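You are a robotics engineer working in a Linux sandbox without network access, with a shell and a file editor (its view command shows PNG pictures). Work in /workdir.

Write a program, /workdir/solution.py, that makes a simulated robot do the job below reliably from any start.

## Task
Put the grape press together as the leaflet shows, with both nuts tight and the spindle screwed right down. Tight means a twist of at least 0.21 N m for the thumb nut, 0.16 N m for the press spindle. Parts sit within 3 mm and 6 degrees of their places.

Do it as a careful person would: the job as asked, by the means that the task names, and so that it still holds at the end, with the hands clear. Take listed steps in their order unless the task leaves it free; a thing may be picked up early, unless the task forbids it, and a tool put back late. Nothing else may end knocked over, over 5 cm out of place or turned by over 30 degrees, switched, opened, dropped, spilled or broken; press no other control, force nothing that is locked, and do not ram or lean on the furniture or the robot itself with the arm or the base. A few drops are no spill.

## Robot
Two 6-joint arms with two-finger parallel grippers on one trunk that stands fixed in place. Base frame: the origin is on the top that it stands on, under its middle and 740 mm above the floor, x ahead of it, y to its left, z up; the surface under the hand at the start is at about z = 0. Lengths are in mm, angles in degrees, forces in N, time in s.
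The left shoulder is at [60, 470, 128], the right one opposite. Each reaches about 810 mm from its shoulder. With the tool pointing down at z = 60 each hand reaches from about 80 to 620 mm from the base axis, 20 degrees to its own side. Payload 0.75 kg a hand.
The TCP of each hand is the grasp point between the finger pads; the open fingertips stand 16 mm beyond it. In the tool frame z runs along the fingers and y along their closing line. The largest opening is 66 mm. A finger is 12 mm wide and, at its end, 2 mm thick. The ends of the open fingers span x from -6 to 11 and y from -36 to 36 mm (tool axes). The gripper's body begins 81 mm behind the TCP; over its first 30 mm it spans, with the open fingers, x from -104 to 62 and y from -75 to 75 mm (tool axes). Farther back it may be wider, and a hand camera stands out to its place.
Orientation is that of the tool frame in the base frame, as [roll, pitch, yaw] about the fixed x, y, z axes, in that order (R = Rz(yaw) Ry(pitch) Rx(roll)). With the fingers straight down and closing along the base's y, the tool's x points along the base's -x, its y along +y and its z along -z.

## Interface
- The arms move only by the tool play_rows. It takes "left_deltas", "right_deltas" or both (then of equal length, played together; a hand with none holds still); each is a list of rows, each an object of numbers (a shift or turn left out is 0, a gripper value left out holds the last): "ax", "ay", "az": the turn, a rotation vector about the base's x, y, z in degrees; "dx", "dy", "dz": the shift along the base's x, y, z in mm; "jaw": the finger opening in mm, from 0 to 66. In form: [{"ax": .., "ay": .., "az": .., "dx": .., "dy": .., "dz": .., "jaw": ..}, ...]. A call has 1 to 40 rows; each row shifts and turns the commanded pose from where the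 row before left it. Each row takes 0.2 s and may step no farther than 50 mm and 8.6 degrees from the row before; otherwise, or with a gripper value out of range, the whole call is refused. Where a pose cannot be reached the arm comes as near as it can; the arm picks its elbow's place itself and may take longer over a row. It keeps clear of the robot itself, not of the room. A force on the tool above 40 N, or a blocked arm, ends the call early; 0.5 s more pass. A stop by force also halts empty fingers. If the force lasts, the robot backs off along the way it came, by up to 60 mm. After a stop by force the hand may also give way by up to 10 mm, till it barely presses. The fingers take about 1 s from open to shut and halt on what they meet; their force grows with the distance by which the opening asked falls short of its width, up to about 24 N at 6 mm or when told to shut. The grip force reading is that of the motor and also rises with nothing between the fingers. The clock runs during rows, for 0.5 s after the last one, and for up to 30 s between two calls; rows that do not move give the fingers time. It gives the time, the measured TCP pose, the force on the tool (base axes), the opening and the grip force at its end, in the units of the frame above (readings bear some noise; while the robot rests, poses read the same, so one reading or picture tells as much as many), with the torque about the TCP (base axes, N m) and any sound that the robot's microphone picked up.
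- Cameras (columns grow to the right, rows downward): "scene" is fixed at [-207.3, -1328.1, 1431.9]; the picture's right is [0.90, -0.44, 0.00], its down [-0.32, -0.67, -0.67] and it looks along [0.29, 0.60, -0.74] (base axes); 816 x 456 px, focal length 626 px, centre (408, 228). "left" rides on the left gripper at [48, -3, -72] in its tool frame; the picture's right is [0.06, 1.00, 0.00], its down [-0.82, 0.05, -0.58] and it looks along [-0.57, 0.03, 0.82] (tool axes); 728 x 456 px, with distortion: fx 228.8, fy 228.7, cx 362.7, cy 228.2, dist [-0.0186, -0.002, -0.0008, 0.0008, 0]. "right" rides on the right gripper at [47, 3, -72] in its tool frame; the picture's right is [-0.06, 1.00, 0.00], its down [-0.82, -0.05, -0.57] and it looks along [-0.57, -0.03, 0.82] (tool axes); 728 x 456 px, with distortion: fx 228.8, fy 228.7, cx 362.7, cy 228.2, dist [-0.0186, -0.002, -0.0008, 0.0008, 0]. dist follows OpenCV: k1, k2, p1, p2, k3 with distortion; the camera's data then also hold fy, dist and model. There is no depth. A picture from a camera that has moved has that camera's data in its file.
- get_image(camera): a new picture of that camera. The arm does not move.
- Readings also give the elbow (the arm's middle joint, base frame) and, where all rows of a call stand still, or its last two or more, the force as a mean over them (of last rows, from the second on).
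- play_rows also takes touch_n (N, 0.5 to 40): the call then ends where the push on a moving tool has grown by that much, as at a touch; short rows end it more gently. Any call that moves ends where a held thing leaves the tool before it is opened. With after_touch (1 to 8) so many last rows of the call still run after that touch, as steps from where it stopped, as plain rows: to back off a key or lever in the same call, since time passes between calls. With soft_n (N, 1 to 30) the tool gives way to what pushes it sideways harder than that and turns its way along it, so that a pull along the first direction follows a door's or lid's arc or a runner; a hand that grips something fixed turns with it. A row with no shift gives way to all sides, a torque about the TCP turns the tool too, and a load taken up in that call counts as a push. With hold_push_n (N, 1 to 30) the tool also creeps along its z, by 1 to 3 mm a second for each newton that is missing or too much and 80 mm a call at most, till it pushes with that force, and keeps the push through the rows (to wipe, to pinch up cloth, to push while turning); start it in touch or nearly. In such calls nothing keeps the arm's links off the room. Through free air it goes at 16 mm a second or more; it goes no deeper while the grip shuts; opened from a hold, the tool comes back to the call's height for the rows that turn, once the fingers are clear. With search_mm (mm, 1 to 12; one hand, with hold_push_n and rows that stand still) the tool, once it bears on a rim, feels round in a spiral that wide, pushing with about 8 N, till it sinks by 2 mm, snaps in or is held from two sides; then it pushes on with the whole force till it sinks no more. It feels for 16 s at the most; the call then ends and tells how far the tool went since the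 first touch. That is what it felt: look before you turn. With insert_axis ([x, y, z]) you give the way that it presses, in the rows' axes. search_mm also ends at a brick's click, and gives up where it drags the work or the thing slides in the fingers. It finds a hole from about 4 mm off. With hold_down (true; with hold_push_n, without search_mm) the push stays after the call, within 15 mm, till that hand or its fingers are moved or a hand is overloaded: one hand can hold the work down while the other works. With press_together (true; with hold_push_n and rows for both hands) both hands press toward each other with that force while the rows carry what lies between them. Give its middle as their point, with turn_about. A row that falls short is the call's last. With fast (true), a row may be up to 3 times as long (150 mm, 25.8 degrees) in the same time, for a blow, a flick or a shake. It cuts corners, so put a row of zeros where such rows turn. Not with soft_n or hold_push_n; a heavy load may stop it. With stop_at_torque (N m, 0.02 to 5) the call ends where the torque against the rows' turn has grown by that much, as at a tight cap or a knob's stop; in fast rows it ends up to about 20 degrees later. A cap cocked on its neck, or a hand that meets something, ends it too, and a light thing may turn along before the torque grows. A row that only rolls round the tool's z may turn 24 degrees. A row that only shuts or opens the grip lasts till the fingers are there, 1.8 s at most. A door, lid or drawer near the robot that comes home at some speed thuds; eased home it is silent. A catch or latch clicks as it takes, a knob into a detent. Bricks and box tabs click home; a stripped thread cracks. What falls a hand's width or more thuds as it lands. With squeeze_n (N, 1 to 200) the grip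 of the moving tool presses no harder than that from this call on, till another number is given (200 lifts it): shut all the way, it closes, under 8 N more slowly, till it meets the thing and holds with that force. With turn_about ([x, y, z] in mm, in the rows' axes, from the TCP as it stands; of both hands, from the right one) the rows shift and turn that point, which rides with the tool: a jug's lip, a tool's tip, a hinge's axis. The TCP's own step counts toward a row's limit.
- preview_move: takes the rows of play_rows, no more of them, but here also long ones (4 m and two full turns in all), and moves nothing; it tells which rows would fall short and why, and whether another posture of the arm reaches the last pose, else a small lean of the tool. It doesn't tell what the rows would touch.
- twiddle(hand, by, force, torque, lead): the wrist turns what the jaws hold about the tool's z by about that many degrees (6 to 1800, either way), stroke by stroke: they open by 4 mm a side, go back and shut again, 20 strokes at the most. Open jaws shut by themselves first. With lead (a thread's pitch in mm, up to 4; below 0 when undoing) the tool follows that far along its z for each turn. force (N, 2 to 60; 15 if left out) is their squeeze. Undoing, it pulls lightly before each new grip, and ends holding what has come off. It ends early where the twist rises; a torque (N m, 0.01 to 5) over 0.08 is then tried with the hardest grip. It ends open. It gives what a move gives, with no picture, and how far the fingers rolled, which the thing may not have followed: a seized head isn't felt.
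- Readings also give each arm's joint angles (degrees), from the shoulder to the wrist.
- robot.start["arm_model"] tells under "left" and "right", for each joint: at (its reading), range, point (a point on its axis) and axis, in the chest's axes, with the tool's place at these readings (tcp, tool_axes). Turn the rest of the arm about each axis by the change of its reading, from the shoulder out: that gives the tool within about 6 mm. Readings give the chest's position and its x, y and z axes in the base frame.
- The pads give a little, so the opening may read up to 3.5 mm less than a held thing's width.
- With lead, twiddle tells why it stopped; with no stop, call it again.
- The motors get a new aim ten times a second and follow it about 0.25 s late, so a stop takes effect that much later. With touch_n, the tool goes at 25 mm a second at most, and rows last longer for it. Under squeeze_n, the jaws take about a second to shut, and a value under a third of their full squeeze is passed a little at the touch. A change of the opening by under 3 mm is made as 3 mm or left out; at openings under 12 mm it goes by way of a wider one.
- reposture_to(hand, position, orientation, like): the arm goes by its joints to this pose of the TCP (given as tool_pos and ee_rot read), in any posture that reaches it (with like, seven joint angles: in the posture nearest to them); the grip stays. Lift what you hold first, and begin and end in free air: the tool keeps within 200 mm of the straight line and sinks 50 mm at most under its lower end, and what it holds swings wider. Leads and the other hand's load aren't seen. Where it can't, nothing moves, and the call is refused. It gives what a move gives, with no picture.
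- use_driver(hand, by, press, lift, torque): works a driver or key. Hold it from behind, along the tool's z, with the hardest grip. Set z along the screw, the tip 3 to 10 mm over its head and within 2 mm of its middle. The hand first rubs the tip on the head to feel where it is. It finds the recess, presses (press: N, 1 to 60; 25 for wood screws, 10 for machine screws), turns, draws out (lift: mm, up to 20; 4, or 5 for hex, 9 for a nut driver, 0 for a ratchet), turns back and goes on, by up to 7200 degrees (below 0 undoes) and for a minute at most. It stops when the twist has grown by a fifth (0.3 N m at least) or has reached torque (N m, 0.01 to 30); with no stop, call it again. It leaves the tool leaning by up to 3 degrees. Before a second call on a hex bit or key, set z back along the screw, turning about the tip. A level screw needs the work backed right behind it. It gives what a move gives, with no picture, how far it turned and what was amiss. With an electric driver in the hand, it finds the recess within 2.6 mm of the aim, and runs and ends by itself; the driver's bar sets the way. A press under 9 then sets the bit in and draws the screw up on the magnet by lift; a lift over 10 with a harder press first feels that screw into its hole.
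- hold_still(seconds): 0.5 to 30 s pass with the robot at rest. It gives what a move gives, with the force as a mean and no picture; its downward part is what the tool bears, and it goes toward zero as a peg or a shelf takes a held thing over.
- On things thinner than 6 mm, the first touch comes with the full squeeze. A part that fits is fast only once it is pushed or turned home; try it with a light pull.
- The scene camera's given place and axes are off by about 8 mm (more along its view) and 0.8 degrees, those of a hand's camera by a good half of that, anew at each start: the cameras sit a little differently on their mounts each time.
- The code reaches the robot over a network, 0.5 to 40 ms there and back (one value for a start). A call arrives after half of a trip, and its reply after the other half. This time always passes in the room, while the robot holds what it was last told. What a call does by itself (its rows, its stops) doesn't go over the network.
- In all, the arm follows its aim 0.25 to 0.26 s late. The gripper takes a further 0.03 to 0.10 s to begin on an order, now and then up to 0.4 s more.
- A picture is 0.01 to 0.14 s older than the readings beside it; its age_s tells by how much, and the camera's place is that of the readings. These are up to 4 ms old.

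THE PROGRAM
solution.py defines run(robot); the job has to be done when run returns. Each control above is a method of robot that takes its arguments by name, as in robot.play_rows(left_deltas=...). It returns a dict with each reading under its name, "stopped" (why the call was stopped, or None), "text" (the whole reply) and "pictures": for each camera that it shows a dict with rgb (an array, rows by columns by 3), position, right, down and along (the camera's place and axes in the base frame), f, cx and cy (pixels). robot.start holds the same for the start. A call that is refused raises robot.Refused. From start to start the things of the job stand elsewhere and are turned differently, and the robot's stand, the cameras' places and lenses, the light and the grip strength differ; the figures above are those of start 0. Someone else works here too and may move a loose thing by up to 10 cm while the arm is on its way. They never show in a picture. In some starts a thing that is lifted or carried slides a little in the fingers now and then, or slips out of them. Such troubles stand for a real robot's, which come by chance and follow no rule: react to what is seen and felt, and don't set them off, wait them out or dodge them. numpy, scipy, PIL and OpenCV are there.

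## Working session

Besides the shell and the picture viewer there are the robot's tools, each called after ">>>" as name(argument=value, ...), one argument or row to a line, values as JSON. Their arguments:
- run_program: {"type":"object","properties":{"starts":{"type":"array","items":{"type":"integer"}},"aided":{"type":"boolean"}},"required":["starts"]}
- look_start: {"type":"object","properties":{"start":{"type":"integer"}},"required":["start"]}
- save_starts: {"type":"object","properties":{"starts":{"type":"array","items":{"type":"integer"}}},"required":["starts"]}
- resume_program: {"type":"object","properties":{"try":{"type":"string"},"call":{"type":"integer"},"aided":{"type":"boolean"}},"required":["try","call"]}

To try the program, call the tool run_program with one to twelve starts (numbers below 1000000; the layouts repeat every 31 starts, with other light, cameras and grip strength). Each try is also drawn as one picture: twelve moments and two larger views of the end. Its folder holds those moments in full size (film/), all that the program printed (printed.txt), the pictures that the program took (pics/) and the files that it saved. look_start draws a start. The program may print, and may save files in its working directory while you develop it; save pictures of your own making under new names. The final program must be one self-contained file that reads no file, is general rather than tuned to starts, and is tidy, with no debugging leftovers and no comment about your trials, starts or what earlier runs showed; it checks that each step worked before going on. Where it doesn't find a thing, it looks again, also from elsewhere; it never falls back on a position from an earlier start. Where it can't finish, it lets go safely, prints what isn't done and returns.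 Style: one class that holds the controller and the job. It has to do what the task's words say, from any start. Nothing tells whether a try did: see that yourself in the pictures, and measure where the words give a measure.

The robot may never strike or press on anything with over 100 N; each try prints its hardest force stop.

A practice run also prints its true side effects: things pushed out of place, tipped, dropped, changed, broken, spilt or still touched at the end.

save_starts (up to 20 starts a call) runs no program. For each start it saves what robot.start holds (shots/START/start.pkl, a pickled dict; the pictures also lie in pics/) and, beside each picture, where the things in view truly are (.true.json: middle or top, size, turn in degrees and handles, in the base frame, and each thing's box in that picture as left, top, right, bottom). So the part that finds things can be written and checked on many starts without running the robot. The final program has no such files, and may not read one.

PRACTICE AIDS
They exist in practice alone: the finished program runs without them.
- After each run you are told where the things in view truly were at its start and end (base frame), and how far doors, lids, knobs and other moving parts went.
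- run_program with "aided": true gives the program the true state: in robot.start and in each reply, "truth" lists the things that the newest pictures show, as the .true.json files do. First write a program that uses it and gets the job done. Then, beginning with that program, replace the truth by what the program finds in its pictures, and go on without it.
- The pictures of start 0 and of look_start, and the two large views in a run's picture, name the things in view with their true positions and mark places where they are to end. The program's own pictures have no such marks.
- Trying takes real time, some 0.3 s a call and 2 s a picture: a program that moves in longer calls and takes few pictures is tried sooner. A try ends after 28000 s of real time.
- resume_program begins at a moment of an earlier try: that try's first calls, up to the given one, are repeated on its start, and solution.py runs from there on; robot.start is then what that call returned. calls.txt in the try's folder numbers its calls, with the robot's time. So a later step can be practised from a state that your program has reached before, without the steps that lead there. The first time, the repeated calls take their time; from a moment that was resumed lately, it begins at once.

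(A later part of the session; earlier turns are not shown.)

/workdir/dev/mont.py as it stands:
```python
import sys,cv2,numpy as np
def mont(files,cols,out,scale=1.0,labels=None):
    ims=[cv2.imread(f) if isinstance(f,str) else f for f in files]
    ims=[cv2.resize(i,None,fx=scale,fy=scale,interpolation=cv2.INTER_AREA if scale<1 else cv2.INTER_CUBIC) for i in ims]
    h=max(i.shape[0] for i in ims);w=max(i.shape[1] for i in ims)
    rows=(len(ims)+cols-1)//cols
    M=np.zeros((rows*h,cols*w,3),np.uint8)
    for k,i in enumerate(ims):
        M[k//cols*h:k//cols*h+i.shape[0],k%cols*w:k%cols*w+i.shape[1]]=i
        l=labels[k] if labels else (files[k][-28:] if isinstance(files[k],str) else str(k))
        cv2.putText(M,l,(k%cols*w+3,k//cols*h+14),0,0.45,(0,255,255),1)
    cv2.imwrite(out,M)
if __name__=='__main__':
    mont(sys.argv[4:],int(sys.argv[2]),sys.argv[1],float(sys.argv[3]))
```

```bash
cd /workdir/src; cat g_look.py h_handle.py
```

```text
    # ------------------------------------------------------------ seeing

    def snap(self, arm):
        picture = self.robot.get_image(camera=arm.side)["pictures"][arm.side]
        return Record(arm=arm, picture=picture, joints=arm.joints, gap=arm.gap)

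    def view(self, shot):
        arm, tool = shot.arm, self.tool(shot.arm, shot.joints)
        return make_view(shot.picture, tool @ arm.mount @ frame(arm.calibration[15:18], arm.calibration[18:]), tool, shot.gap)

    def vantage(self, arm, target, distance, swing=0, lean=0, roll=0):
        """Joints from which the camera sees the target, as near to the asked side, lean and roll as can be."""
        facing = heading(np.subtract(target[:2], SHOULDER[arm.side][:2, 3])) + swing
        solids = self.obstacles(arm)
        trials = product((0, 10, -10, 20, -20, 32, -32, 44), (0, 45, -45, 90, -90), (0, 40, 80, 130))
        for more, turn, back in sorted(trials, key=lambda trial: np.abs(trial) @ (1, 0.2, 0.3)):
            joints = self.posture(arm, camera_on(target, distance + back, pointing(facing + turn, lean + more) @ about(2, roll)))
            if joints is not None and self.clearance(arm, joints, solids) > 25:
                return joints
        raise Setback("no place to look from")

    def look_at(self, arm, target, distance, **stance):
        self.travel(arm, self.vantage(arm, np.array(target, float), distance, **stance))
        if not arm.held:
            self.set_jaw(arm, WIDE)
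        return self.snap(arm)

    def survey(self, arm, y):
        """Pictures of a strip of the table on this arm's side."""
        shots = []
        for x in (90, 260, 430, 590):
            with suppress(Setback):
                swing = -heading((x - 60, arm.outward * (y - 470)))
                shots.append(self.look_at(arm, (x, arm.outward * y, 0), 400, swing=swing, lean=(x - 260) / 20))
        return shots

    def calibrate(self, shots):
        """Works out how the arms and their cameras are truly bent, from the fingertips and from views of the pan."""
        mounts, sightings, pan = {side: arm.mount for side, arm in self.arms.items()}, [], None

        def update():
            nonlocal pan
            calibrations, pan = calibrated(mounts, sightings)
            for side, arm in self.arms.items():
                arm.calibration = calibrations[side]

        def learn(shot, known):
            view = self.view(shot)
            guesses = [pan] if known else likely_places(view, PAN, 3 if pan is None else 1)
            if pan is not None:
                guesses = [shift(*guess[:3, 3]) @ level(shift(*-pan[:3, 3]) @ pan) for guess in guesses]
            result = max((best_fit(view, PAN, guess, LOOSE, 20) for guess in guesses), key=merit, default=NO_FIT)
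            if result.match < 0.55 or result.share < 0.45:
                return False
            sightings.append((shot.arm.side, shot.joints, *sighting(view, result)))
            update()
            return True

        for arm in self.arms.values():
            best = NO_FIT
            for shot in (shot for shot in shots if shot.arm is arm and best.match < 0.85):
                view = self.view(shot)
                view.free[:] = True
                result = best_fit(view, finger_shape(shot.gap), self.tool(arm, shot.joints), (6, 6, 6, 0.3, 0.3, 0.3), 60, enough=0.9)
                if result.match > best.match:
                    best, seen = result, sighting(view, result)
            if best.match > 0.5:
                sightings.append((arm.side, None, *seen))
        of_fingers, useful = len(sightings), []
        for arm in self.arms.values():
            good = []
            for swing, lean, roll, distance in PAN_VIEWS:
                with suppress(Setback):
                    middle = (340, -30) if pan is None else pan[:2, 3]
                    shot = self.look_at(arm, (*middle, RING_TOP), distance, swing=swing, lean=lean, roll=roll)
                    good += [shot] * learn(shot, len(good) > 2)
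                if len(good) == 8:
                    break
            if len(good) < 4:
                raise Setback("the pan was not found")
            useful += good
        if turn := right_way_round(map(self.view, useful), pan):
            pan = pan @ about(2, turn)
            sightings[of_fingers:] = [(shot.arm.side, shot.joints, *sighting(view, best_fit(view, PAN, pan, LOOSE, 6)))
                                      for shot in useful for view in [self.view(shot)]]
            update()
        self.pan = self.add("pan", PAN, pan)

    def add(self, name, own, pose, base=None):
        self.things.append(Record(name=name, shape=own, pose=pose, base=base, firm=base is not None, rest=np.eye(4),
                                  lost=False, tried=[]))
        return self.things[-1]

    def relocate(self, thing, pose):
        """Moves a thing in the mind, with all that stands on it."""
        change = pose @ inverse(thing.pose)
        for member in self.things:
            if member is thing or member.base is thing:
                member.pose = change @ member.pose

    def behold(self, view, thing, doubt=3.0, tries=4, others=()):
        """Fits a thing that stands on the table, with all that is firm on it; gives the fit, or None if it is not seen."""
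        members = [member for member in self.things if member is thing or member.base is thing and member.firm]
        own = joined([(member.shape, thing.rest @ inverse(thing.pose) @ member.pose) for member in members])
        ground = self.grounded(thing) @ inverse(thing.rest)
        tipping = 5.0 if thing.shape is SPINDLE or ground[2, 3] > 1 else max(0.7, doubt / 8)
        result = best_fit(view, own, ground, (doubt, doubt, max(2.5, doubt / 2), tipping, tipping, doubt / 2), tries,
                          self.solids(members) + list(others))
        plain = thing.shape is SPINDLE or thing is self.pan and result.share > 0.25   # steel and fitted parts show little edge
        if result.match < (0.43 if plain else 0.52) or result.share < (0.05 if thing is self.pan else 0.12):
            return None
        result.pose = result.pose @ thing.rest
        return result

    def observe(self, view, thing, doubt=3.0, tries=4):
        if result := self.behold(view, thing, doubt, tries):
            self.relocate(thing, result.pose)
        return result

    def stand_by(self, arm, place):
        """Has the other hand's camera watch a place, and what it is on, from the side."""
        watcher, spot = self.other(arm), carry(seat_of(place), (0, 0, place.depth))
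        middle = spot + (carry(place.base.pose, (0, 0, 70)) - spot) / 3
        facing, solids = heading(spot - SHOULDER[watcher.side][:3, 3]), self.obstacles(watcher) + self.other_arm(watcher)
        points = spot + 30 * np.array(list(product((-1, 1), repeat=3)))
        stances = []
        for swing, lean, distance in product(range(-75, 76, 15), (35, 45, 55, 65), (250, 290, 330)):
            tool = camera_on(middle, distance, pointing(facing + swing, lean))
            joints = self.posture(watcher, tool)
            if joints is not None and self.clearance(watcher, joints, solids) > 29:
                blind = hidden(carry(tool, (48, 0, -72)), points, self.other_arm(watcher)).mean()
                stances.append((100 * blind + abs(swing) / 6 + abs(lean - 55) / 3 + distance / 8, joints))
        watcher.watching = True
        for _, joints in sorted(stances, key=lambda stance: stance[0])[:4]:
            with suppress(Setback):
                return self.travel(watcher, joints)
        watcher.watching = False

    def candidates(self, shots, own, others, tries=3):
        results = [best_fit(view, own, guess, (15, 15, 3, 1, 1, 10), tries, others, enough=0.72 if tries < 10 else 0.9)
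                   for view in map(self.view, shots) for guess in likely_places(view, own, 3, others)]
        chosen = []
        for result in sorted(results, key=merit, reverse=True):
            if merit(result) > 0.25 and all(apart(result.pose, other.pose) > 20 for other in chosen):
                chosen.append(result)
        return chosen

    def nearest_arm(self, pose):
        return self.arms["left" if pose[1, 3] > 0 else "right"]

    def surveys(self, arm):
        """Sets of pictures of the whole table, strip by strip, from this arm's side on."""
        for side, y in product((arm, self.other(arm)), (330, 140, 520)):
            yield self.survey(side, y)

    def confirm(self, own, guess, others):
        """Looks closely at a shape that seems to be on the table; gives its pose if it is there."""
        distance = 240 + 0.6 * np.ptp(own.edges[:, :3], axis=0).max()
        with suppress(Setback):
            view = self.view(self.look_at(self.nearest_arm(guess), carry(guess, (0, 0, own.patch[1])), distance))
            guesses = [guess] + [place for place in likely_places(view, own, 3, others) if apart(place, guess) < 60]
            result = max((best_fit(view, own, place, (10, 10, 3, 2, 2, 10), 5, others) for place in guesses), key=merit)
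            enough = 0.6 if own is not LYING_SPINDLE else 0.38 if len(guesses) > 1 else 0.52   # steel shows little edge
            if merit(result) > enough and abs(result.pose[2, 3]) < 9 and fits_in(own, result.pose, others):
                return result.pose
        return None

    def find(self, arm, looks, outlooks, without=()):
        """Finds one of these shapes on the table, by sets of pictures and most likely on this arm's side; gives it and its pose."""
        others = self.solids(without)
        for shots in outlooks:
            found = [(merit(result) + 0.1 * (self.nearest_arm(result.pose) is arm), own, result.pose)
                     for own in looks for result in self.candidates(shots, own, others)]
            for _, own, guess in sorted(found, key=lambda item: -item[0])[:3]:
                if (pose := self.confirm(own, guess, others)) is not None:
                    return own, pose
        return None, None

    def find_stray(self, thing, shots):
        """Finds a thing that fell and does not lie flat on the table; gives its shape and its pose."""
        views, near = list(map(self.view, shots)), [other for other in self.things if not other.lost and apart(other.pose, thing.pose) < 330]
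        for view in views:
            for other in (other for other in near if other.base is None):
                self.observe(view, other)
            view.distances = edge_distances(view, joined([(other.shape, other.pose) for other in near or [self.pan]]))
        found, others = [], self.solids()
        holes = self.vacant(thing, self.slots() + self.pockets()) if thing.shape is STAVE else []
        guesses = [seat for seat in map(seat_of, holes) if apart(seat, thing.pose) < 50]
        for guess in guesses + climb(views, thing.shape, fallen(thing.shape, thing.pose, others, self.random), self.random):
            results = sorted((best_fit(view, thing.shape, guess, (3, 3, 3, 4, 4, 4), 5, others) for view in views), key=merit)
            if results[-1] is not NO_FIT and self.vacant(thing, [target(None, results[-1].pose, 0)], -4):
                found.append((sum(map(merit, results[-2:])), results[-1].pose))
        score, pose = max(found, key=lambda item: item[0], default=(0, None))
        return (thing.shape, pose) if score > 1.0 else (None, None)

    # ------------------------------------------------------------ planning a grasp

    def headroom(self, thing, pose, depth):
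        """How far a thing has to be over this pose to be well clear of all around it."""
        rises = np.arange(depth + 22, depth + 130, 8.0)
        free = room(np.array([shift(z=rise) @ pose for rise in rises]), skin(thing.shape.solids), self.solids([thing])) > 14
        return rises[free.argmax()] if free.any() else rises[-1]

    def effort(self, arm, tool, width, depth, rise, solids):
        """How awkward it is to have the tool here, to draw it back and to lift it; infinite if it cannot be done."""
        poses = [tool, shift(z=depth + 8) @ tool, tool @ shift(z=-30), shift(z=rise) @ tool]
        postures = []
        for pose, give in zip(poses, (0, 0, 4, (rise - depth) / 7)):
            postures.append(self.posture(arm, pose, give))
            if postures[-1] is None:
                return np.inf
        balls, postures = hand_balls(width + 8), np.array(postures)
        poses = np.array(poses + [tool @ shift(z=-15), shift(z=rise / 2) @ tool])
        space = min(room(poses, balls, solids, table=False).min(), room(tool, balls[balls[:, 2] < -20], []),
                    room(links(arm.side, postures)[0], FOREARM_BALLS, solids).min() - 8)
        if space < 1.5 or room(tool, balls, []) < 0:
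            return np.inf
        strain = max(0, 14 - joint_room(arm.side, postures[:2]).min()) / 6 + abs(postures[0, 3]) / 60 + abs(postures[0, 5]) / 200
        return strain + max(0, 58 - postures[0, 2]) / 25 + max(0, 10 - space) / 2.5

    def efforts(self, thing, places, keys=None, crowd=()):
        """For each arm and grasp, or for those given: the least effort of having the thing at one of the places,
        with its turn and that place. The crowd are solids that are only thought to be there."""
        table, turns = {}, symmetries(thing.shape)
        for place, arm in product(places, self.arms.values()):
            pose = seat_of(place)
            numbers = [number for number, hold in enumerate(thing.shape.grasps)
                       if (keys is None or (arm.side, number) in keys) and (place.base is None or hold.cost < MAKESHIFT)]
            if not numbers or apart(pose, SHOULDER[arm.side]) > 860:
                continue
            rise = self.headroom(thing, pose, place.depth)
            solids = [solid for solid in [*self.obstacles(arm, [thing]), *crowd] if gaps(pose[None, :3, 3], [solid], 400)[0] < 400]
            for number, turn in product(numbers, turns):
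                hold = thing.shape.grasps[number]
                cost = self.effort(arm, pose @ turn @ hold.pose, hold.width, place.depth, rise, solids) + hold.cost / 2
                if cost < table.get((arm.side, number), [np.inf])[0]:
                    table[arm.side, number] = cost, turn, place
        return table

    def pair(self, thing, picks, places):
        """The easiest way to take the thing to a place with one grasp, or None. Grasps that were tried on it count less."""
        costs = {key: picks[key][0] + places[key][0] + 2 * thing.tried.count(key) for key in picks if key in places}
        if not costs:
            return None
        key = min(costs, key=costs.get)
        hold, first, (placing, final, place) = thing.shape.grasps[key[1]], picks[key][1], places[key]
        return Record(arm=self.arms[key[0]], key=key, thing=thing, turn=first @ inverse(final), hold=final @ hold.pose,
                      width=hold.width, place=place, cost=costs[key], placing=placing, picks=picks)

    def grounded(self, thing):
        """The thing's pose, but right on the table if that is where it lies."""
< truncated lines 253-272 >
...False) > margin]

    def resting_places(self, thing, sides):
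        """Places where the thing can be put down for a while in reach of these arms, the best first."""
        slots = self.vacant(thing, self.slots()) if thing.shape is STAVE else []
        slots.sort(key=lambda slot: apart(seat_of(slot), thing.pose))
        if slots and len(sides) == 1:
            return slots
        yaws = np.arange(0, 360 if thing.shape is SPINDLE else thing.shape.period or 1, 30)
        spots = [(x, y) for x, y in product(range(130, 540, 20), range(-450, 451, 20))
                 if all(220 < length(np.subtract((x, y), SHOULDER[side][:2, 3])) < 740 for side in sides)]
        poses = np.array([shift(x, y) @ about(2, yaw) @ rest_of(thing.shape) for (x, y), yaw in product(spots, yaws)])
        space = room(poses, skin(thing.shape.solids)[::5], self.solids([thing]) + ROBOT, table=False)
        reach = np.max([np.abs(length(poses[:, :2, 3] - SHOULDER[side][:2, 3]) - 420) for side in sides], axis=0)
        order = np.argsort(reach / 6 - np.minimum(space, 60) + self.random.uniform(0, 30, len(poses)))
        return slots + [target(None, pose, 0) for pose in poses[order[space[order] > 14][:120]]]

    def stopover(self, thing, picks, places):
        """A plan that sets the thing down where a second grasp can take it on to its place, or else where it lies freer."""
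        plans, spare = [], []
        for stop in self.resting_places(thing, {side for side, _ in [*picks, *places]}) if picks and places else ():
            if first := self.pair(thing, picks, self.efforts(thing, [stop], picks)):
                second = self.pair(thing, self.efforts(thing, [stop], places), places)
                first.cost += second.cost if second else 20
                (plans if second else spare).append(first)
            if len(plans) == 4:
                break
        return min(plans or spare[:1], key=lambda plan: plan.cost, default=None)

    def plan(self, thing, options):
        """How to take the thing to one of these places, or to a stopover if that is much easier; None if there is no way."""
        picks, places = self.picks(thing), self.efforts(thing, options)
        direct = self.pair(thing, picks, places)
        if direct and direct.cost < 8:
            return direct
        detour = self.stopover(thing, picks, places)
        return detour if not direct or detour and detour.cost < direct.cost - 1 else direct

    # ------------------------------------------------------------ taking hold and letting go

    def inspect(self, arm, thing, tool):
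        """Looks at a thing from just behind where the tool is or will be; tells whether the thing is there."""
        spot, turn, solids = carry(tool, PAD), shift(*-tool[:3, 3]) @ tool, self.obstacles(arm)
        for distance in np.arange(140, 260, 20) + 0.25 * np.ptp(thing.shape.edges[:, :3], axis=0).max():
            joints = self.posture(arm, camera_on(spot, distance, turn), 14)
            if joints is not None and self.clearance(arm, joints, solids) > 14:
                break
        else:
            joints = self.vantage(arm, spot, 220)
        self.travel(arm, joints)
        view = self.view(self.snap(arm))
        if thing.base is None:
            return self.observe(view, thing, 8, 10)
        if not self.observe(view, thing.base, 3 if thing.base is self.pan else 8, 8) and thing.base is not self.pan:
            return False
        return self.behold_member(view, thing, thing.pose)

    def behold_member(self, view, thing, seat):
        """Fits a thing that stands in or on another, and may not be right down; tells whether it is seen."""
        results = [(best_fit(view, thing.shape, shift(z=rise) @ seat, (1, 1, 1 + rise / 7, 2, 2, 2), 4, self.solids([thing])), rise)
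                   for rise in ((0,) if thing.firm else (0, 6, 13))]
        result, _ = max(results, key=lambda item: item[0].match - 0.06 * (item[1] > 0))
        if result.match > 0.42:
            thing.pose = result.pose
        return result.match > 0.42

    def backed_off(self, arm, tool, thing):
        """The joints with the tool drawn back along itself till the fingers are clear of the thing."""
        poses = np.array([tool @ shift(z=-back) for back in range(20, 70, 6)])
        free = room(poses, hand_balls(round(arm.gap)), placed(thing.pose, thing.shape.solids), table=False) > 11
        for pose in poses[free.argmax() if free.any() else -1::-1]:
            if (joints := self.posture(arm, pose, 10)) is not None:
                return joints
        raise Setback("the hand cannot draw back")

    def approach(self, arm, thing, hold, width):
        """Brings the open fingers to just short of the thing."""
        tool, solids = thing.pose @ hold, self.obstacles(arm, [thing])
        self.set_jaw(arm, next((width + more for more in (18, 14, 11) if room(tool, hand_balls(width + more), solids, table=False) > 4
                                and room(self.grounded(thing) @ hold, hand_balls(width + more), []) > 0.5), width + 8))
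        before = self.backed_off(arm, tool, thing)
        self.travel(arm, before)
        self.settle(arm, before, 2.0)

    def last_look(self, arm, thing):
        """Tells whether the thing is still before the fingers, and betters its pose."""
        result = best_fit(self.view(self.snap(arm)), thing.shape, thing.pose, (1.5, 1.5, 1, 0.7, 0.7, 1.5), 6, self.solids([thing]),
                          enough=0.55)
        if there := result.match > 0.42:
            thing.pose = result.pose
        return there

    def reach_round(self, arm, thing, hold):
        """Puts the open fingers round the thing; gives the joints that they came from."""
        tool, before = thing.pose @ hold, arm.joints
        goal = self.reaching(arm, tool, 3)
        self.glide(arm, goal, 8)
        self.settle(arm, goal, 1.3)
        if length(carry(self.tool(arm), PAD) - carry(tool, PAD)) > 4.5:
            self.glide(arm, before)
            self.search(thing)
            raise Setback(f"the fingers did not get round the {thing.name}")
        return before

    def holds(self, arm):
        return arm.width - 5.5 < arm.gap < arm.width + 4

    def pick(self, plan):
        arm, thing = plan.arm, plan.thing
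        thing.tried.append(plan.key)
        thing.rest, thing.pose = thing.rest @ plan.turn, (expected := thing.pose @ plan.turn)
        for _ in range(2):
            if not self.inspect(arm, thing, thing.pose @ plan.hold):
                self.search(thing)
            if apart(thing.pose, expected) > 15 or length(twist(inverse(expected) @ thing.pose)[3:]) > 12:
                raise Setback(f"the {thing.name} has moved")
            self.approach(arm, thing, plan.hold, plan.width)
            if self.last_look(arm, thing):
                break
        before = self.reach_round(arm, thing, plan.hold)
        off = twist(shift(*-PAD) @ inverse(self.tool(arm)) @ thing.pose @ plan.hold @ shift(*PAD))
        arm.width = plan.width
        self.relax(arm)
        self.set_jaw(arm, 0)
        if not self.holds(arm):
            self.set_jaw(arm, min(plan.width + 10, WIDE))
            self.glide(arm, before)
            self.search(thing)
            raise Setback(f"the grip on the {thing.name} failed")
        rise = self.headroom(thing, thing.pose, self.sunk(thing))
        off *= (1, 0, 1, thing.shape is SPINDLE, 1, 0)
        arm.grip = arm.first_grip = shift(*PAD) @ frame(off[:3], off[3:]) @ shift(*-PAD) @ inverse(plan.hold)
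        arm.held, thing.base = thing, None
        start = self.tool(arm) @ arm.grip
        if not self.glide(arm, self.carrying(arm, start, rise, rise / 4), 9):
            raise Setback(f"the {thing.name} did not come free")

    def release(self, arm):
        thing = arm.held
        thing.pose = self.tool(arm) @ arm.grip
        self.relax(arm)
        self.set_jaw(arm, arm.width + 8)
        arm.held = None
        self.glide(arm, self.backed_off(arm, self.tool(arm), thing), 8)

    # ------------------------------------------------------------ putting a part in its place

    def carrying(self, arm, pose, height, give=3.0):
        """The joints that have the held thing so high over this pose."""
        joints = self.posture(arm, shift(z=height) @ pose @ inverse(arm.grip), give, arm.grip[:3, 3])
        if joints is None:
            raise Setback(f"the place for the {arm.held.name} is out of reach")
        return joints

    def in_hand(self, arm, view):
        """Fits the held thing in the hand's own picture."""
        tool, thing = self.tool(arm), arm.held
        spread = np.array((2, 0.8, 1.5, 5 if thing.name in ("spindle", "hoop") else 1.5, 3, 1.5))
        pivot, others = inverse(arm.first_grip) @ shift(*PAD), self.solids([thing])
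        result = best_fit(view, thing.shape, tool @ arm.first_grip, spread, 4, others, pivot)
        if result.match < 0.62:
            slid = best_fit(view, thing.shape, tool @ arm.grip, spread * (3, 1, 4, 2, 3, 1), 25, others, pivot)
            if slid.match > result.match + 0.1:
                result, arm.first_grip = slid, inverse(tool) @ slid.pose
        if result.match < 0.35:
            result = Record(pose=tool @ arm.grip, frame=tool @ arm.grip @ pivot, doubt=np.diag(np.square(2 * spread)))
        return result

    def sight(self, arm, base):
        """Sees how the held thing sits in the fingers and where its base is; tells whether the base was seen."""
        if not self.holds(arm):
            raise Setback(f"the {arm.held.name} slipped out of the fingers")
        view, thing, watcher = self.view(self.snap(arm)), arm.held, self.other(arm)
        part = self.in_hand(arm, view)
        thing.pose = part.pose
        own = base and (self.observe(view, base) or self.observe(view, base, 10, 20))
        if base and watcher.watching:
            view, hand = self.view(self.snap(watcher)), self.other_arm(watcher)
            if again := self.behold(view, base, 12, 12, hand):
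                own = own or Record(pose=base.pose, frame=base.pose, doubt=np.diag(np.square((6, 6, 4, 1, 1, 1))))
                change = again.pose @ inverse(base.pose)
                seen = best_fit(view, thing.shape, change @ thing.pose, (8, 8, 8, 3, 3, 3), 20,
                                placed(change, self.solids([thing]) + hand))
                if seen.match > 0.5:
                    thing.pose, pose = fused(part, own, seen, again, view.eye)
                    self.relocate(base, pose)
        arm.grip = inverse(self.tool(arm)) @ thing.pose
        return base is None or own is not None

    def dip_per_mm(self, arm):
        return np.degrees(1 / apart(self.tool(arm) @ arm.grip, SHOULDER[arm.side]))

    def line_up(self, arm, joints):
        """Gets the held thing a few mm over where these joints have it, so that the shoulder alone can dip it there.

        Gives the joints at the end of that dip."""
        tip = arm.grip[:3, 3]
        for attempt in range(12):
            goal = self.spare_wrist(arm, joints, tip, 1.0 if attempt < 3 else 2.5)
            dipped, hover = arm.joints.copy(), goal.copy()
            dipped[1], height = goal[1], (goal[1] - arm.joints[1]) / self.dip_per_mm(arm)
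            miss = apart(self.tool(arm, dipped) @ arm.grip, self.tool(arm, goal) @ arm.grip)
            if (goal[3:] == arm.joints[3:]).all() and miss < 0.45 + 0.04 * attempt and 1 < height < 14:
                break
            hover[1] = arm.joints[1] if 3 < height < 12 else goal[1] - 7 * self.dip_per_mm(arm)
            self.play(arm, [hover], learn=True)
        return goal

    def dip(self, arm, angle):
        """Turns the shoulder alone."""
        goal = arm.joints.copy()
        goal[1] = angle
        return self.play(arm, np.linspace(arm.joints, goal, 5)[1:])

    def height_over(self, arm, place):
        return (self.tool(arm) @ arm.grip)[2, 3] - seat_of(place)[2, 3]

    def enter(self, arm, place):
        """Lines the held thing up over its seat by sight and dips it, again and again, until it goes in."""
        for attempt in range(14):
            stray = self.random.normal(size=2) * np.clip(0.3 * (attempt - 1), 0, 1.5)
            if attempt == 2 and not self.other(arm).watching:
                self.stand_by(arm, place)
            for _ in range(3):
                before = self.tool(arm)
                self.sight(arm, place.base)
                goal = self.line_up(arm, self.carrying(arm, shift(*stray) @ seat_of(place), place.depth))
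                change = twist(inverse(before @ arm.grip) @ self.tool(arm) @ arm.grip)
                if length(change[:2]) < 4 and length(change[3:]) < 2:
                    break
            for push in (7, 12):
                self.dip(arm, goal[1] + push * self.dip_per_mm(arm))
                if self.height_over(arm, place) < place.depth - 4.5:
                    if self.press_home(arm, place):
                        return
                    self.glide(arm, self.carrying(arm, seat_of(place), place.depth + 9, 5), 9)
                    break
            else:
                self.dip(arm, goal[1] - 7 * self.dip_per_mm(arm))
        raise Setback(f"the {arm.held.name} does not go in")

    def press_home(self, arm, place):
        """Takes the held thing down to its seat; tells whether it got there, as far as the joints can tell."""
        for push in (3, 9):
            start = self.tool(arm) @ arm.grip
            goal = self.carrying(arm, shift(*start[:2, 3] - seat_of(place)[:2, 3]) @ seat_of(place), -push, 6)
            self.glide(arm, self.spare_wrist(arm, goal, arm.grip[:3, 3], 1.2), 5)
            if (height := self.height_over(arm, place)) < 1.5 or height > 25:
                break
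        return height < max(7, place.depth / 3)

    def hover(self, arm, place):
        """Carries the held thing to just over its place."""
        rise = self.headroom(arm.held, seat_of(place), place.depth)
        give = (rise - place.depth) / 5 + 3
        self.travel(arm, self.carrying(arm, seat_of(place), rise, give))
        if not self.sight(arm, place.base):
            self.stand_by(arm, place)
            if not self.sight(arm, place.base):
                place.base.lost = True
                raise Setback(f"the {place.base.name} is not where it was")
        if rise > place.depth + 30:
            self.settle(arm, self.carrying(arm, seat_of(place), rise, give), 2.0, arm.grip[:3, 3])
        self.glide(arm, self.carrying(arm, seat_of(place), place.depth + 9, 5), 9)

    def put(self, arm, place):
        thing = arm.held
        self.hover(arm, place)
        if place.depth:
            self.enter(arm, place)
        else:
            self.press_home(arm, place)
        self.release(arm)
        self.other(arm).watching = False
        thing.base, thing.firm, thing.pose = place.base, False, seat_of(place)
        thing.rest = rest_of(thing.shape) if place.base is None else np.eye(4)
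```

```bash
cd /workdir/src; cat f_move.py c_parts.py
```

```text
class Assembler:
    """Drives both arms, keeps track of the things on the table and does the job."""

    def __init__(self, robot):
        self.robot, self.random = robot, np.random.default_rng(1)
        self.things, self.pan, self.wanted, self.wall = [], None, list(STOCK), 590
        self.unknown = [box((100, 800), (-700, 700), (0, 195)), box((640, 900), (-450, 450), (0, 270))]   # yet to be seen
        self.arms = {side: Record(side=side, outward=np.sign(pose[1, 3]), calibration=np.zeros(21), lead=LEAD.copy(),
                                  aim=None, sure=False, held=None, grip=None, parked=False, watching=False, shots=[])
                     for side, pose in SHOULDER.items()}
        self.sense(robot.start)
        for arm in self.arms.values():
            picture = robot.start["pictures"][arm.side]
            camera = frame(picture["position"])
            camera[:3, :3] = Rotation.from_matrix(np.c_[picture["right"], picture["down"], picture["along"]]).as_matrix()
            arm.mount = inverse(links(arm.side, arm.joints)[2]) @ camera

    # ------------------------------------------------------------ moving

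    def sense(self, reply):
        for side, arm in self.arms.items():
            reading = frame(reply[f"{side}_tool_pos"])
            reading[:3, :3] = Rotation.from_euler("xyz", reply[f"{side}_ee_rot"], degrees=True).as_matrix()
            arm.joints, arm.gap, arm.torque = solve(side, reading), reply[f"{side}_finger_gap"], reply[f"{side}_ft_torque"]
        return reply

    def tool(self, arm, joints=None):
        return true_links(arm.side, arm.joints if joints is None else joints, arm.calibration)[2]

    def posture(self, arm, tool, give=0.0, point=PAD):
        """The joints that put the tool at this pose, or None. To reach it, it may lean by give about its point."""
        spot = carry(tool, point)
        outward = shift(*spot) @ about(2, heading(spot - SHOULDER[arm.side][:3, 3]))
        for lean in np.linspace(0, give, int(np.ceil(give / 2)) + 1):
            joints = solve(arm.side, shift(*-arm.calibration[12:15]) @ outward @ about(1, -lean) @ inverse(outward) @ tool)
            joints -= joint_errors(joints, arm.calibration)
            if joint_room(arm.side, joints) >= 0:
                return joints
        return None

    def reaching(self, arm, tool, give=0.0, point=PAD):
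        if (joints := self.posture(arm, tool, give, point)) is None:
            raise Setback("a place is out of reach")
        return joints

    def other(self, arm):
        return self.arms["left" if arm.side == "right" else "right"]

    def leads(self, arm, joints):
        heavy = arm.held is not None and arm.held.name not in ("stave", "thumb nut")
        return arm.lead + (LEAD_PER_MM + heavy * LOAD_PER_MM) * apart(links(arm.side, joints)[2], SHOULDER[arm.side])

    def idle_aim(self, arm, joints):
        """The aim that leaves the arm at rest at these joints."""
        return np.clip(joints + self.leads(arm, joints).mean(0), JOINT_LOW[arm.side] - 0.5, JOINT_HIGH[arm.side] + 0.5)

    def take_aim(self, arm):
        """Makes the commanded pose known again, by commanding the one that the arm is in. For free air only."""
        aim = self.idle_aim(arm, arm.joints)
        pose = links(arm.side, aim)[2]
        try:
            self.sense(self.robot.reposture_to(hand=arm.side, position=pose[:3, 3].tolist(), orientation=Rotation.from_matrix(
                pose[:3, :3]).as_euler("xyz", degrees=True).tolist()))
        except self.robot.Refused:
            arm.aim = aim if arm.aim is None else arm.aim
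        else:
            arm.aim, arm.sure = aim, True

    def send(self, arm, aims, jaw=None, **options):
        """Commands the jaw if it is given, then the joints to these aims, one a row; tells whether the rows ran to their end."""
        rows, command = [] if jaw is None else [{"jaw": float(jaw)}], links(arm.side, arm.aim)[2]
        for aim in aims:
            more, command = rows_between(command, links(arm.side, aim)[2])
            rows += more
        arm.aim = solve(arm.side, command)
        for first in range(0, len(rows), 40):
            reply = self.sense(self.robot.play_rows(**{f"{arm.side}_deltas": rows[first:first + 40]}, **options))
            if reply["stopped"] or "out of reach" in reply["text"]:
                arm.aim, arm.sure = arm.joints.copy(), False
                return False
        return True

    def play(self, arm, path, learn=False, rest=False, **options):
        """Takes the joints along a path. Each joint's aim leads it by its friction and by its sag.

        With learn the leads are bettered by how far the joints fall short; with rest the arm is kept from creeping on."""
        resting, aims, way = arm.joints.copy(), [arm.aim], np.zeros(6)
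        for joints in path:
            go, (back, on) = np.abs(joints - resting) > SMALLEST_TURN, self.leads(arm, joints)
            way[go], resting[go] = np.sign(joints - resting)[go], joints[go]
            aims.append(np.where(go, joints + np.where(way > 0, on, back), aims[-1]))
        ran = self.send(arm, aims[1:] + rest * [aims[-1], aims[-1], self.idle_aim(arm, resting)], **options)
        if ran and learn:
            lesson = np.array([way < 0, way > 0]) * np.clip(resting - arm.joints, -1, 1)
            arm.lead = LEAD + np.clip(0.9 * (arm.lead - LEAD) + 0.45 * lesson, -1.5, 1.5)
        return ran

    def relax(self, arm):
        """Stops pressing on what the hand touches."""
        self.send(arm, [self.idle_aim(arm, arm.joints)])

    def paced(self, arm, start, goal, step):
        """The shares of a way, one for each row, at so many mm a row, with a gentle start and end."""
        tools = links(arm.side, np.linspace(start, goal, 9))[2]
        moves = twist(inverse(tools[:-1]) @ tools[1:])
        count = int(np.ceil(max(length(moves[:, :3]).sum() / step, length(moves[:, 3:]).sum() / 7, 1)))
        if count < 3:
            return np.linspace(0, 1, count + 1)[1:]
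        return np.r_[np.linspace(0.5 / count, 1 - 0.5 / count, count), 1 - 0.12 / count, 1]

    def glide(self, arm, goal, step=12.0, rest=False):
        """Moves the tool in a straight line to these joints."""
        ends = links(arm.side, [arm.joints, goal])[2]
        return self.play(arm, [solve(arm.side, between(*ends, share)) for share in self.paced(arm, arm.joints, goal, step)], rest=rest)

    def spare_wrist(self, arm, joints, point, slack):
        """The joints, but with wrist joints left alone that are within slack, since they move in jerks.

        The first three joints make up for it at the tool's point."""
        spared = np.where((np.abs(joints - arm.joints) < slack) & (np.arange(6) > 2), arm.joints, joints)
        for _ in range(3):
            spots = carry(self.tool(arm, spared + 0.01 * np.eye(4, 6, -1)), point)
            spared[:3] += np.linalg.solve((spots[1:] - spots[0]).T / 0.01, carry(self.tool(arm, joints), point) - spots[0])
        return spared if joint_room(arm.side, spared) > -0.6 else joints

    def settle(self, arm, joints, tolerance=1.5, point=PAD):
        for _ in range(4):
            goal = self.spare_wrist(arm, joints, point, 1.0)
            if (goal[3:] == arm.joints[3:]).all() and length(
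                    carry(self.tool(arm, goal), point) - carry(self.tool(arm), point)) < tolerance:
                break
            self.play(arm, [goal], learn=True)

    def set_jaw(self, arm, opening, **options):
        if abs(opening - arm.gap) > 2:
            self.sense(self.robot.play_rows(**{f"{arm.side}_deltas": [{"jaw": float(opening)}]}, **options))

    # ------------------------------------------------------------ keeping clear

    def solids(self, without=()):
        things = [thing for thing in self.things if not thing.lost or thing.name in ("pan", "rack")]
        return [solid for thing in things if all(thing is not other for other in without) for solid in placed(thing.pose, thing.shape.solids)]

    def obstacles(self, arm, without=()):
        """All but the table that the arm has to keep clear of."""
        return self.solids([*without, arm.held]) + ROBOT + self.unknown + [box((-400, 1200), (self.wall, 1000), (0, 1200))]

    def other_arm(self, arm):
        other = self.other(arm)
        elbow, _, tool = true_links(other.side, other.joints, other.calibration)
        return [box((-40, 340), (-40, 40), (-40, 40), elbow)] + placed(tool, hand_solids(other.gap))

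    def clearance(self, arm, joints, solids):
        elbow, _, tool = true_links(arm.side, joints, arm.calibration)
        balls = hand_balls(round(arm.gap))
        if arm.held:
            balls = np.vstack([balls, skin(placed(arm.grip, arm.held.shape.solids))])
        return np.minimum(room(tool, balls, solids), room(elbow, FOREARM_BALLS, solids))

    def route(self, arm, goal):
        """Postures through which the arm gets to these joints with room to spare, or None."""
        solids, start = self.obstacles(arm) + self.other_arm(arm), arm.joints
        ends = self.tool(arm, np.array([start, goal]))[:, :3, 3]
        spare = self.clearance(arm, np.array([start, goal]), solids) - 1.5
        checked = {}

        def free(a, b, margin):
            if (key := (a.tobytes(), b.tobytes(), margin)) not in checked:
                path = np.linspace(a, b, len(self.paced(arm, a, b, 14)) * 3 // 2 + 2)
                away = length(self.tool(arm, path)[:, None, :3, 3] - ends)
                needed = np.minimum((spare + margin / 120 * away).min(1), margin)
                checked[key] = all((self.clearance(arm, path[k::4], solids) >= needed[k::4]).all() for k in (2, 0, 1, 3)
                                   if k < len(path))
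            return checked[key]

        def raised(joints, angle):
            return np.clip(joints + angle * np.array([0, -1, 0, 0, 0.5, 0]), JOINT_LOW[arm.side], JOINT_HIGH[arm.side])

        def ways_up(joints):
            yield []
            for angle in (6, 12, 20, 30, 42):
                yield [raised(joints, angle)]
                if (above := self.posture(arm, shift(z=7 * angle) @ self.tool(arm, joints), 2 * angle)) is not None:
                    yield [above]

        ways = sorted(product(enumerate(ways_up(start)), enumerate(ways_up(goal))), key=lambda way: way[0][0] + way[1][0])
        plain = [up + down for (_, up), (_, down) in ways]
        odd = [[raised(joints + self.random.normal(size=6) * (6, 6, 12, 0, 10, 15), self.random.uniform(0, 35))
                for joints in (start, goal)] for _ in range(150)]
        for detours, margin in product((plain, odd), (24, 12)):
            for vias in detours:
                stops = [start, *vias, goal]
                legs = list(zip(stops, stops[1:]))
                if all(free(a, b, margin) for a, b in legs[::2] + legs[1::2]):
                    return stops
        return None

    def travel(self, arm, goal):
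        """Goes through free air to these joints, after the other arm has made way."""
        if not (self.other(arm).parked or self.other(arm).watching or arm.watching):
            self.park(self.other(arm))
        if not arm.sure:
            self.take_aim(arm)
        stops = self.route(arm, goal)
        if stops is None:
            raise Setback("no free way for the arm")
        arm.parked = False
        path = [a + share * (b - a) for a, b in zip(stops, stops[1:]) for share in self.paced(arm, a, b, 32)]
        if not self.play(arm, path, learn=True):
            raise Setback("the arm was stopped on its way")

    def park(self, arm):
        arm.parked = True
        try:
            self.travel(arm, self.posture(arm, shift(290, 420 * arm.outward, 300) @ pointing(-15 * arm.outward)))
        except Setback:
            arm.parked = False
            raise
        arm.parked = True


# ---------------------------------------------------------------- the parts
# Each part's origin is the middle of its underside, as it stands in the press.

FLOOR, RING_TOP, POST_TOP, STUD_TOP, POCKET_RADIUS, POST_RADIUS = 24.0, 38.0, 156.0, 188.0, 70.45, 115.0
PLATE_SEAT, HOOP_SEAT, BEAM_SEAT, NUT_SEAT, SPINDLE_SEAT = 40.5, 100.0, 150.0, 170.0, 127.0
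FLAT = (-20, 20)


def pan_shape():
    tangent = np.tan(np.radians(15))
    pocket = np.vstack([line((57.8, -57.8 * tangent, RING_TOP), (57.8, 57.8 * tangent, RING_TOP), 6),
                        line((82.15, -82.15 * tangent, RING_TOP), (82.15, 82.15 * tangent, RING_TOP), 8),
                        moved(shift(POCKET_RADIUS), rectangle(6.4, 14.3, RING_TOP))[::2]])
    rim = np.vstack([circle(95.3, RING_TOP), circle(100.4, RING_TOP)])
    edges = [moved(about(2, 30 * k), pocket) for k in range(12)]
    edges.append(rim[(np.abs(rim[:, 1]) > 18) & ((np.abs(rim[:, 0]) > 20) | (rim[:, 1] > 0))])
    solids = [drum(83.6, (0, RING_TOP), bore=58.3), drum(100.5, (0, RING_TOP), bore=95.3), drum(100, (0, FLOOR)),
              box((-17.4, 17.4), (-121, -100), (10, RING_TOP))]
    posts = []
    for side in (-1, 1):
        post = shift(side * POST_RADIUS)
        edges += [line((side * 17.4, -101, RING_TOP), (side * 17.4, -121, RING_TOP)),
                  moved(post, rectangle(16, 15.7, RING_TOP - 1.8))]
        solids.append(box((-16, 16), (-15.6, 15.6), (0, RING_TOP - 1.9), post))
        posts += [drum(7.5, (RING_TOP, POST_TOP), post), drum(4, (POST_TOP, STUD_TOP), post)]
    patch = [drum(101, FLAT), box((-131, 131), (-15, 15), FLAT), box((-17, 17), (-121, 0), FLAT)]
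    return shape(solids + posts, edges, posts, period=360, patch=("red", RING_TOP, patch))


def turned_shape(steps, tint, bore=None):
    """A stack of drums, each given by its radius and the height of its top."""
    tops = [0] + [top for _, top in steps]
    drums = [drum(radius, (tops[k], top)) for k, (radius, top) in enumerate(steps)]
    edges = [circle(radius, z) for k, (radius, top) in enumerate(steps) for z in (tops[k], top)]
    edges += [circle(bore, tops[-1])] if bore else []
    return shape(drums, edges, drums, patch=(tint, max(steps)[1], [drum(max(steps)[0], FLAT)]))


def brick_shape(x, y, height, period, tint, more=()):
    return shape([box((-x, x), (-y, y), (0, height))],
                 [rectangle(x, y, height), rectangle(x, y, 0), uprights(x, y, (0, height)), *more],
                 period=period, patch=(tint, height, [box((-x, x), (-y, y), FLAT)]))


def beam_shape():
    beam = brick_shape(131.8, 15.8, 20, 180, "red", [circle(14, 28), circle(6.2, 28)]
                       + [circle(4.5, 20, side * POST_RADIUS) for side in (-1, 1)]
                       + [line((-70, y, z), (70, y, z)) for y, z in product((-15.8, 15.8), (0, 20))])
    beam.drums = [drum(14, (20, 28))]
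    beam.solids += beam.drums
    return beam


def spindle_shape():
    bar = shift(z=BAR_HEIGHT) @ about(0, 90)
    drums = [drum(4.7, (1, 21)), drum(5.7, (23, 51)), drum(13.2, (51, 79.5)), drum(4.35, (-41, 41), bar)]
    knobs = [drum(5, (side * 43, side * 53), bar) for side in (-1, 1)]
    return shape(drums + knobs, 2 * [circle(13.2, 51), circle(13.2, 79.5), circle(3.4, 0)], drums,
                 2 * [((0, side * 48, BAR_HEIGHT), 8) for side in (-1, 1)], 180)


def at_rest(own, rest, period, patch):
    """A shape as it lies on the table; rest is its pose there."""
    lying = joined([(own, rest)])
    lying.period, lying.patch, lying.rest = period, patch, rest
    return lying


BAR_HEIGHT = 70.0
PAN, BEAM, SPINDLE = pan_shape(), beam_shape(), spindle_shape()
DRAIN = turned_shape([(56.5, 12), (8.4, 33.3)], "warm")
PLATE = turned_shape([(62.5, 12), (16.9, 82), (12, 85)], "warm")
NUT = turned_shape([(8, 4), (15, 14)], "warm", 4.1)
HOOP = shape([drum(84, (0, 18), bore=80), drum(84, (14, 18), bore=65.2)], [circle(84, 18), circle(65.2, 18), circle(84, 0)],
             period=30, patch=("dark", 18, [drum(84, FLAT, bore=65)]))
STAVE = shape([box((-14, 14), (-6, 6), (2.3, 87.7)), box((-12.55, 12.55), (-4.55, 4.55), (0, 90))],
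              [rectangle(12.55, 4.55, 90), rectangle(14, 6, 87.7), rectangle(14, 6, 2.3), uprights(14, 6, (2.3, 87.7))],
              period=180)
RACK = brick_shape(72, 45, 25.5, 180, "warm")
SLOTS = [shift(x, y, 6) for x, y in product((-46, 0, 46), (-27, 27))]
POCKETS = [about(2, 30 * k) @ shift(POCKET_RADIUS, 0, FLOOR) @ about(2, 90) for k in range(12)]
FULL_RACK = at_rest(joined([(RACK, np.eye(4))] + [(STAVE, slot) for slot in SLOTS]), np.eye(4), 180, RACK.patch)
FITTED_HOOP = at_rest(HOOP, shift(z=HOOP_SEAT), 0, ("dark", HOOP_SEAT + 18, HOOP.patch[2]))
BLOCK = brick_shape(29.7, 29.7, 59.5, 90, "warm", [circle(7.2, 59.5)])
SPINDLE_REST = shift(z=13.2) @ about(1, 90) @ shift(z=-BAR_HEIGHT)
LYING_SPINDLE = at_rest(SPINDLE, SPINDLE_REST, 360, ("dark", 13, [drum(7.5, FLAT, shift(0, y)) for y in (-48, 48)]))
LYING_STAVES = [at_rest(STAVE, shift(z=z) @ about(2, yaw) @ about(axis, 90) @ shift(z=-45), 180,
                        ("warm", 2 * z, [box((-45, 45), (-y, y), FLAT)])) for axis, yaw, y, z in ((0, 90, 14, 6), (1, 0, 6, 14))]
SHEET = shift(z=1) @ about(1, -60) @ shift(150.5)
LEAFLET = shape([box((-150, 150), (-211, 211), (-20, 0), SHEET)], [moved(SHEET, rectangle(150.5, 211.5, 0))], period=50,
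                patch=("pale", 12, [box((7, 40), (-211, 211), FLAT)]))


def finger_shape(gap):
    """The outlines of the fingertips, in the tool frame."""
    outlines = (((-0.4, 0, 16), (9.1, 0, 16)), ((9.1, 2.3, 16), (14.6, 12, -9.1)), ((-0.4, 0, 16), (-17.2, 4.8, -28.5)))
    return shape([], [line(*(np.add(ends, (0, gap / 2 - 0.1, 0)) * (1, side, 1)), 1.5)
                      for ends in outlines for side in (-1, 1)])
```

```bash
cd /workdir/dev; cat sh.py lg; grep -n "class Run" -A28 lib.py; ./lg 042_start3 . 200 | tail -40 | cut -c1-220
```

```text
"""sh.py run scale x0 y0 x1 y1 n... : pictures with fits"""
from lib import *
R=Run(sys.argv[1]);sc=int(sys.argv[2]);x0,y0,x1,y1=map(int,sys.argv[3:7]);ims=[]
for n in sys.argv[7:]:
    if n[0]=='s': ims.append(cv2.resize(cv2.imread(f'{R.dir}/scene{n[1:]}.png')[90:90+(y1-y0)//2,300:300+(x1-x0)//2],None,fx=2*sc,fy=2*sc,interpolation=cv2.INTER_CUBIC))
    elif n[0]=='r': ims.append(cv2.resize(cv2.imread(f'{R.dir}/v{n[1:]}.png')[y0:y1,x0:x1],None,fx=sc,fy=sc,interpolation=cv2.INTER_CUBIC))
    else: ims.append(R.show(int(n),sc)[y0*sc:y1*sc,x0*sc:x1*sc])
c=min(len(ims),max(1,1900//((x1-x0)*sc)))
mont(ims,c,'/workdir/tmp/a.png',1,sys.argv[7:])
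#!/bin/bash
# lg run [from-regex] : condensed log
f=$(ls -d /workdir/runs/$1* | head -1)/log.txt
sed -n "/${2:-.}/,\$p" $f | grep -v "^    fit\|'oak stave'\|grape press pan\|^  File\|^    [ ~^a-z]*(.*)$\|~~" | sed "s/lead \[.*//; s/'name': //; s/'centre': //; s/'foot_top_z': //; s/\.0\([],]\)/\1/g" | cut -c1-${3:-170}
34:class Run:
35-    def __init__(s,name):
36-        s.dir=glob.glob(f'/workdir/runs/{name}*')[0]; s.meta,s.fits=pickle.load(open(s.dir+'/meta.pkl','rb'))
37-    def view(s,n):
38-        m=s.meta[n]; p=dict(m['pic'],rgb=cv2.imread(f'{s.dir}/v{n}.png')[...,::-1]); v=make_view(p,m['camera'],m['tool'],m['gap']); v.tool=m['tool']; v.grip=m['grip']; v.n=n; return v
39-    def show(s,n,sc=1,only=None):
40-        v=s.view(n); items=[(globals()[f[2]] if f[1] is None else shape([],[f[1]]),f[4]) for f in s.fits if f[0]==n and (only is None or f[2]==only)]
41-        return draw(v,items,sc)
== on thumb nut call 678 t=983 cpu=215
678 stance left 0
684   gauge [115.5  -0.8 176.3] change [ 0.3 -0.3]
!! Setback: the thumb nut is not seen on its thread.
687 RECOVER
== trouble call 687 t=1000 cpu=219
== recovered call 690 t=1004 cpu=219
== on thumb nut call 690 t=1004 cpu=219
690 stance left 0
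695   gauge [115.5  -0.8 176. ] change [-0.2 -3.7]
!! Setback: the thumb nut is not seen on its thread.
698 RECOVER
== trouble call 698 t=1020 cpu=223
== recovered call 701 t=1024 cpu=223
== on thumb nut call 701 t=1024 cpu=223
701 stance left 0
707   gauge [115.6  -0.8 176.3] change [ 0.4 -2.1]
!! Setback: the thumb nut is not seen on its thread.
710 RECOVER
== trouble call 710 t=1041 cpu=227
== recovered call 713 t=1045 cpu=228
== on thumb nut call 713 t=1045 cpu=228
713 stance left 0
719   gauge [115.6  -0.8 176.1] change [ 0.  -0.1]
!! Setback: the thumb nut is not seen on its thread.
722 RECOVER
== trouble call 722 t=1061 cpu=231
== recovered call 725 t=1065 cpu=231
== on thumb nut call 725 t=1065 cpu=231
725 stance left 0
731   gauge [115.5  -0.8 176.1] change [-0.2 -2.5]
!! Setback: the thumb nut is not seen on its thread.
Traceback (most recent call last):
RuntimeError: a step was tried too often

!! FAILED 734 RuntimeError('a step was tried too often')
== end call 734 t=1082 cpu=235
```

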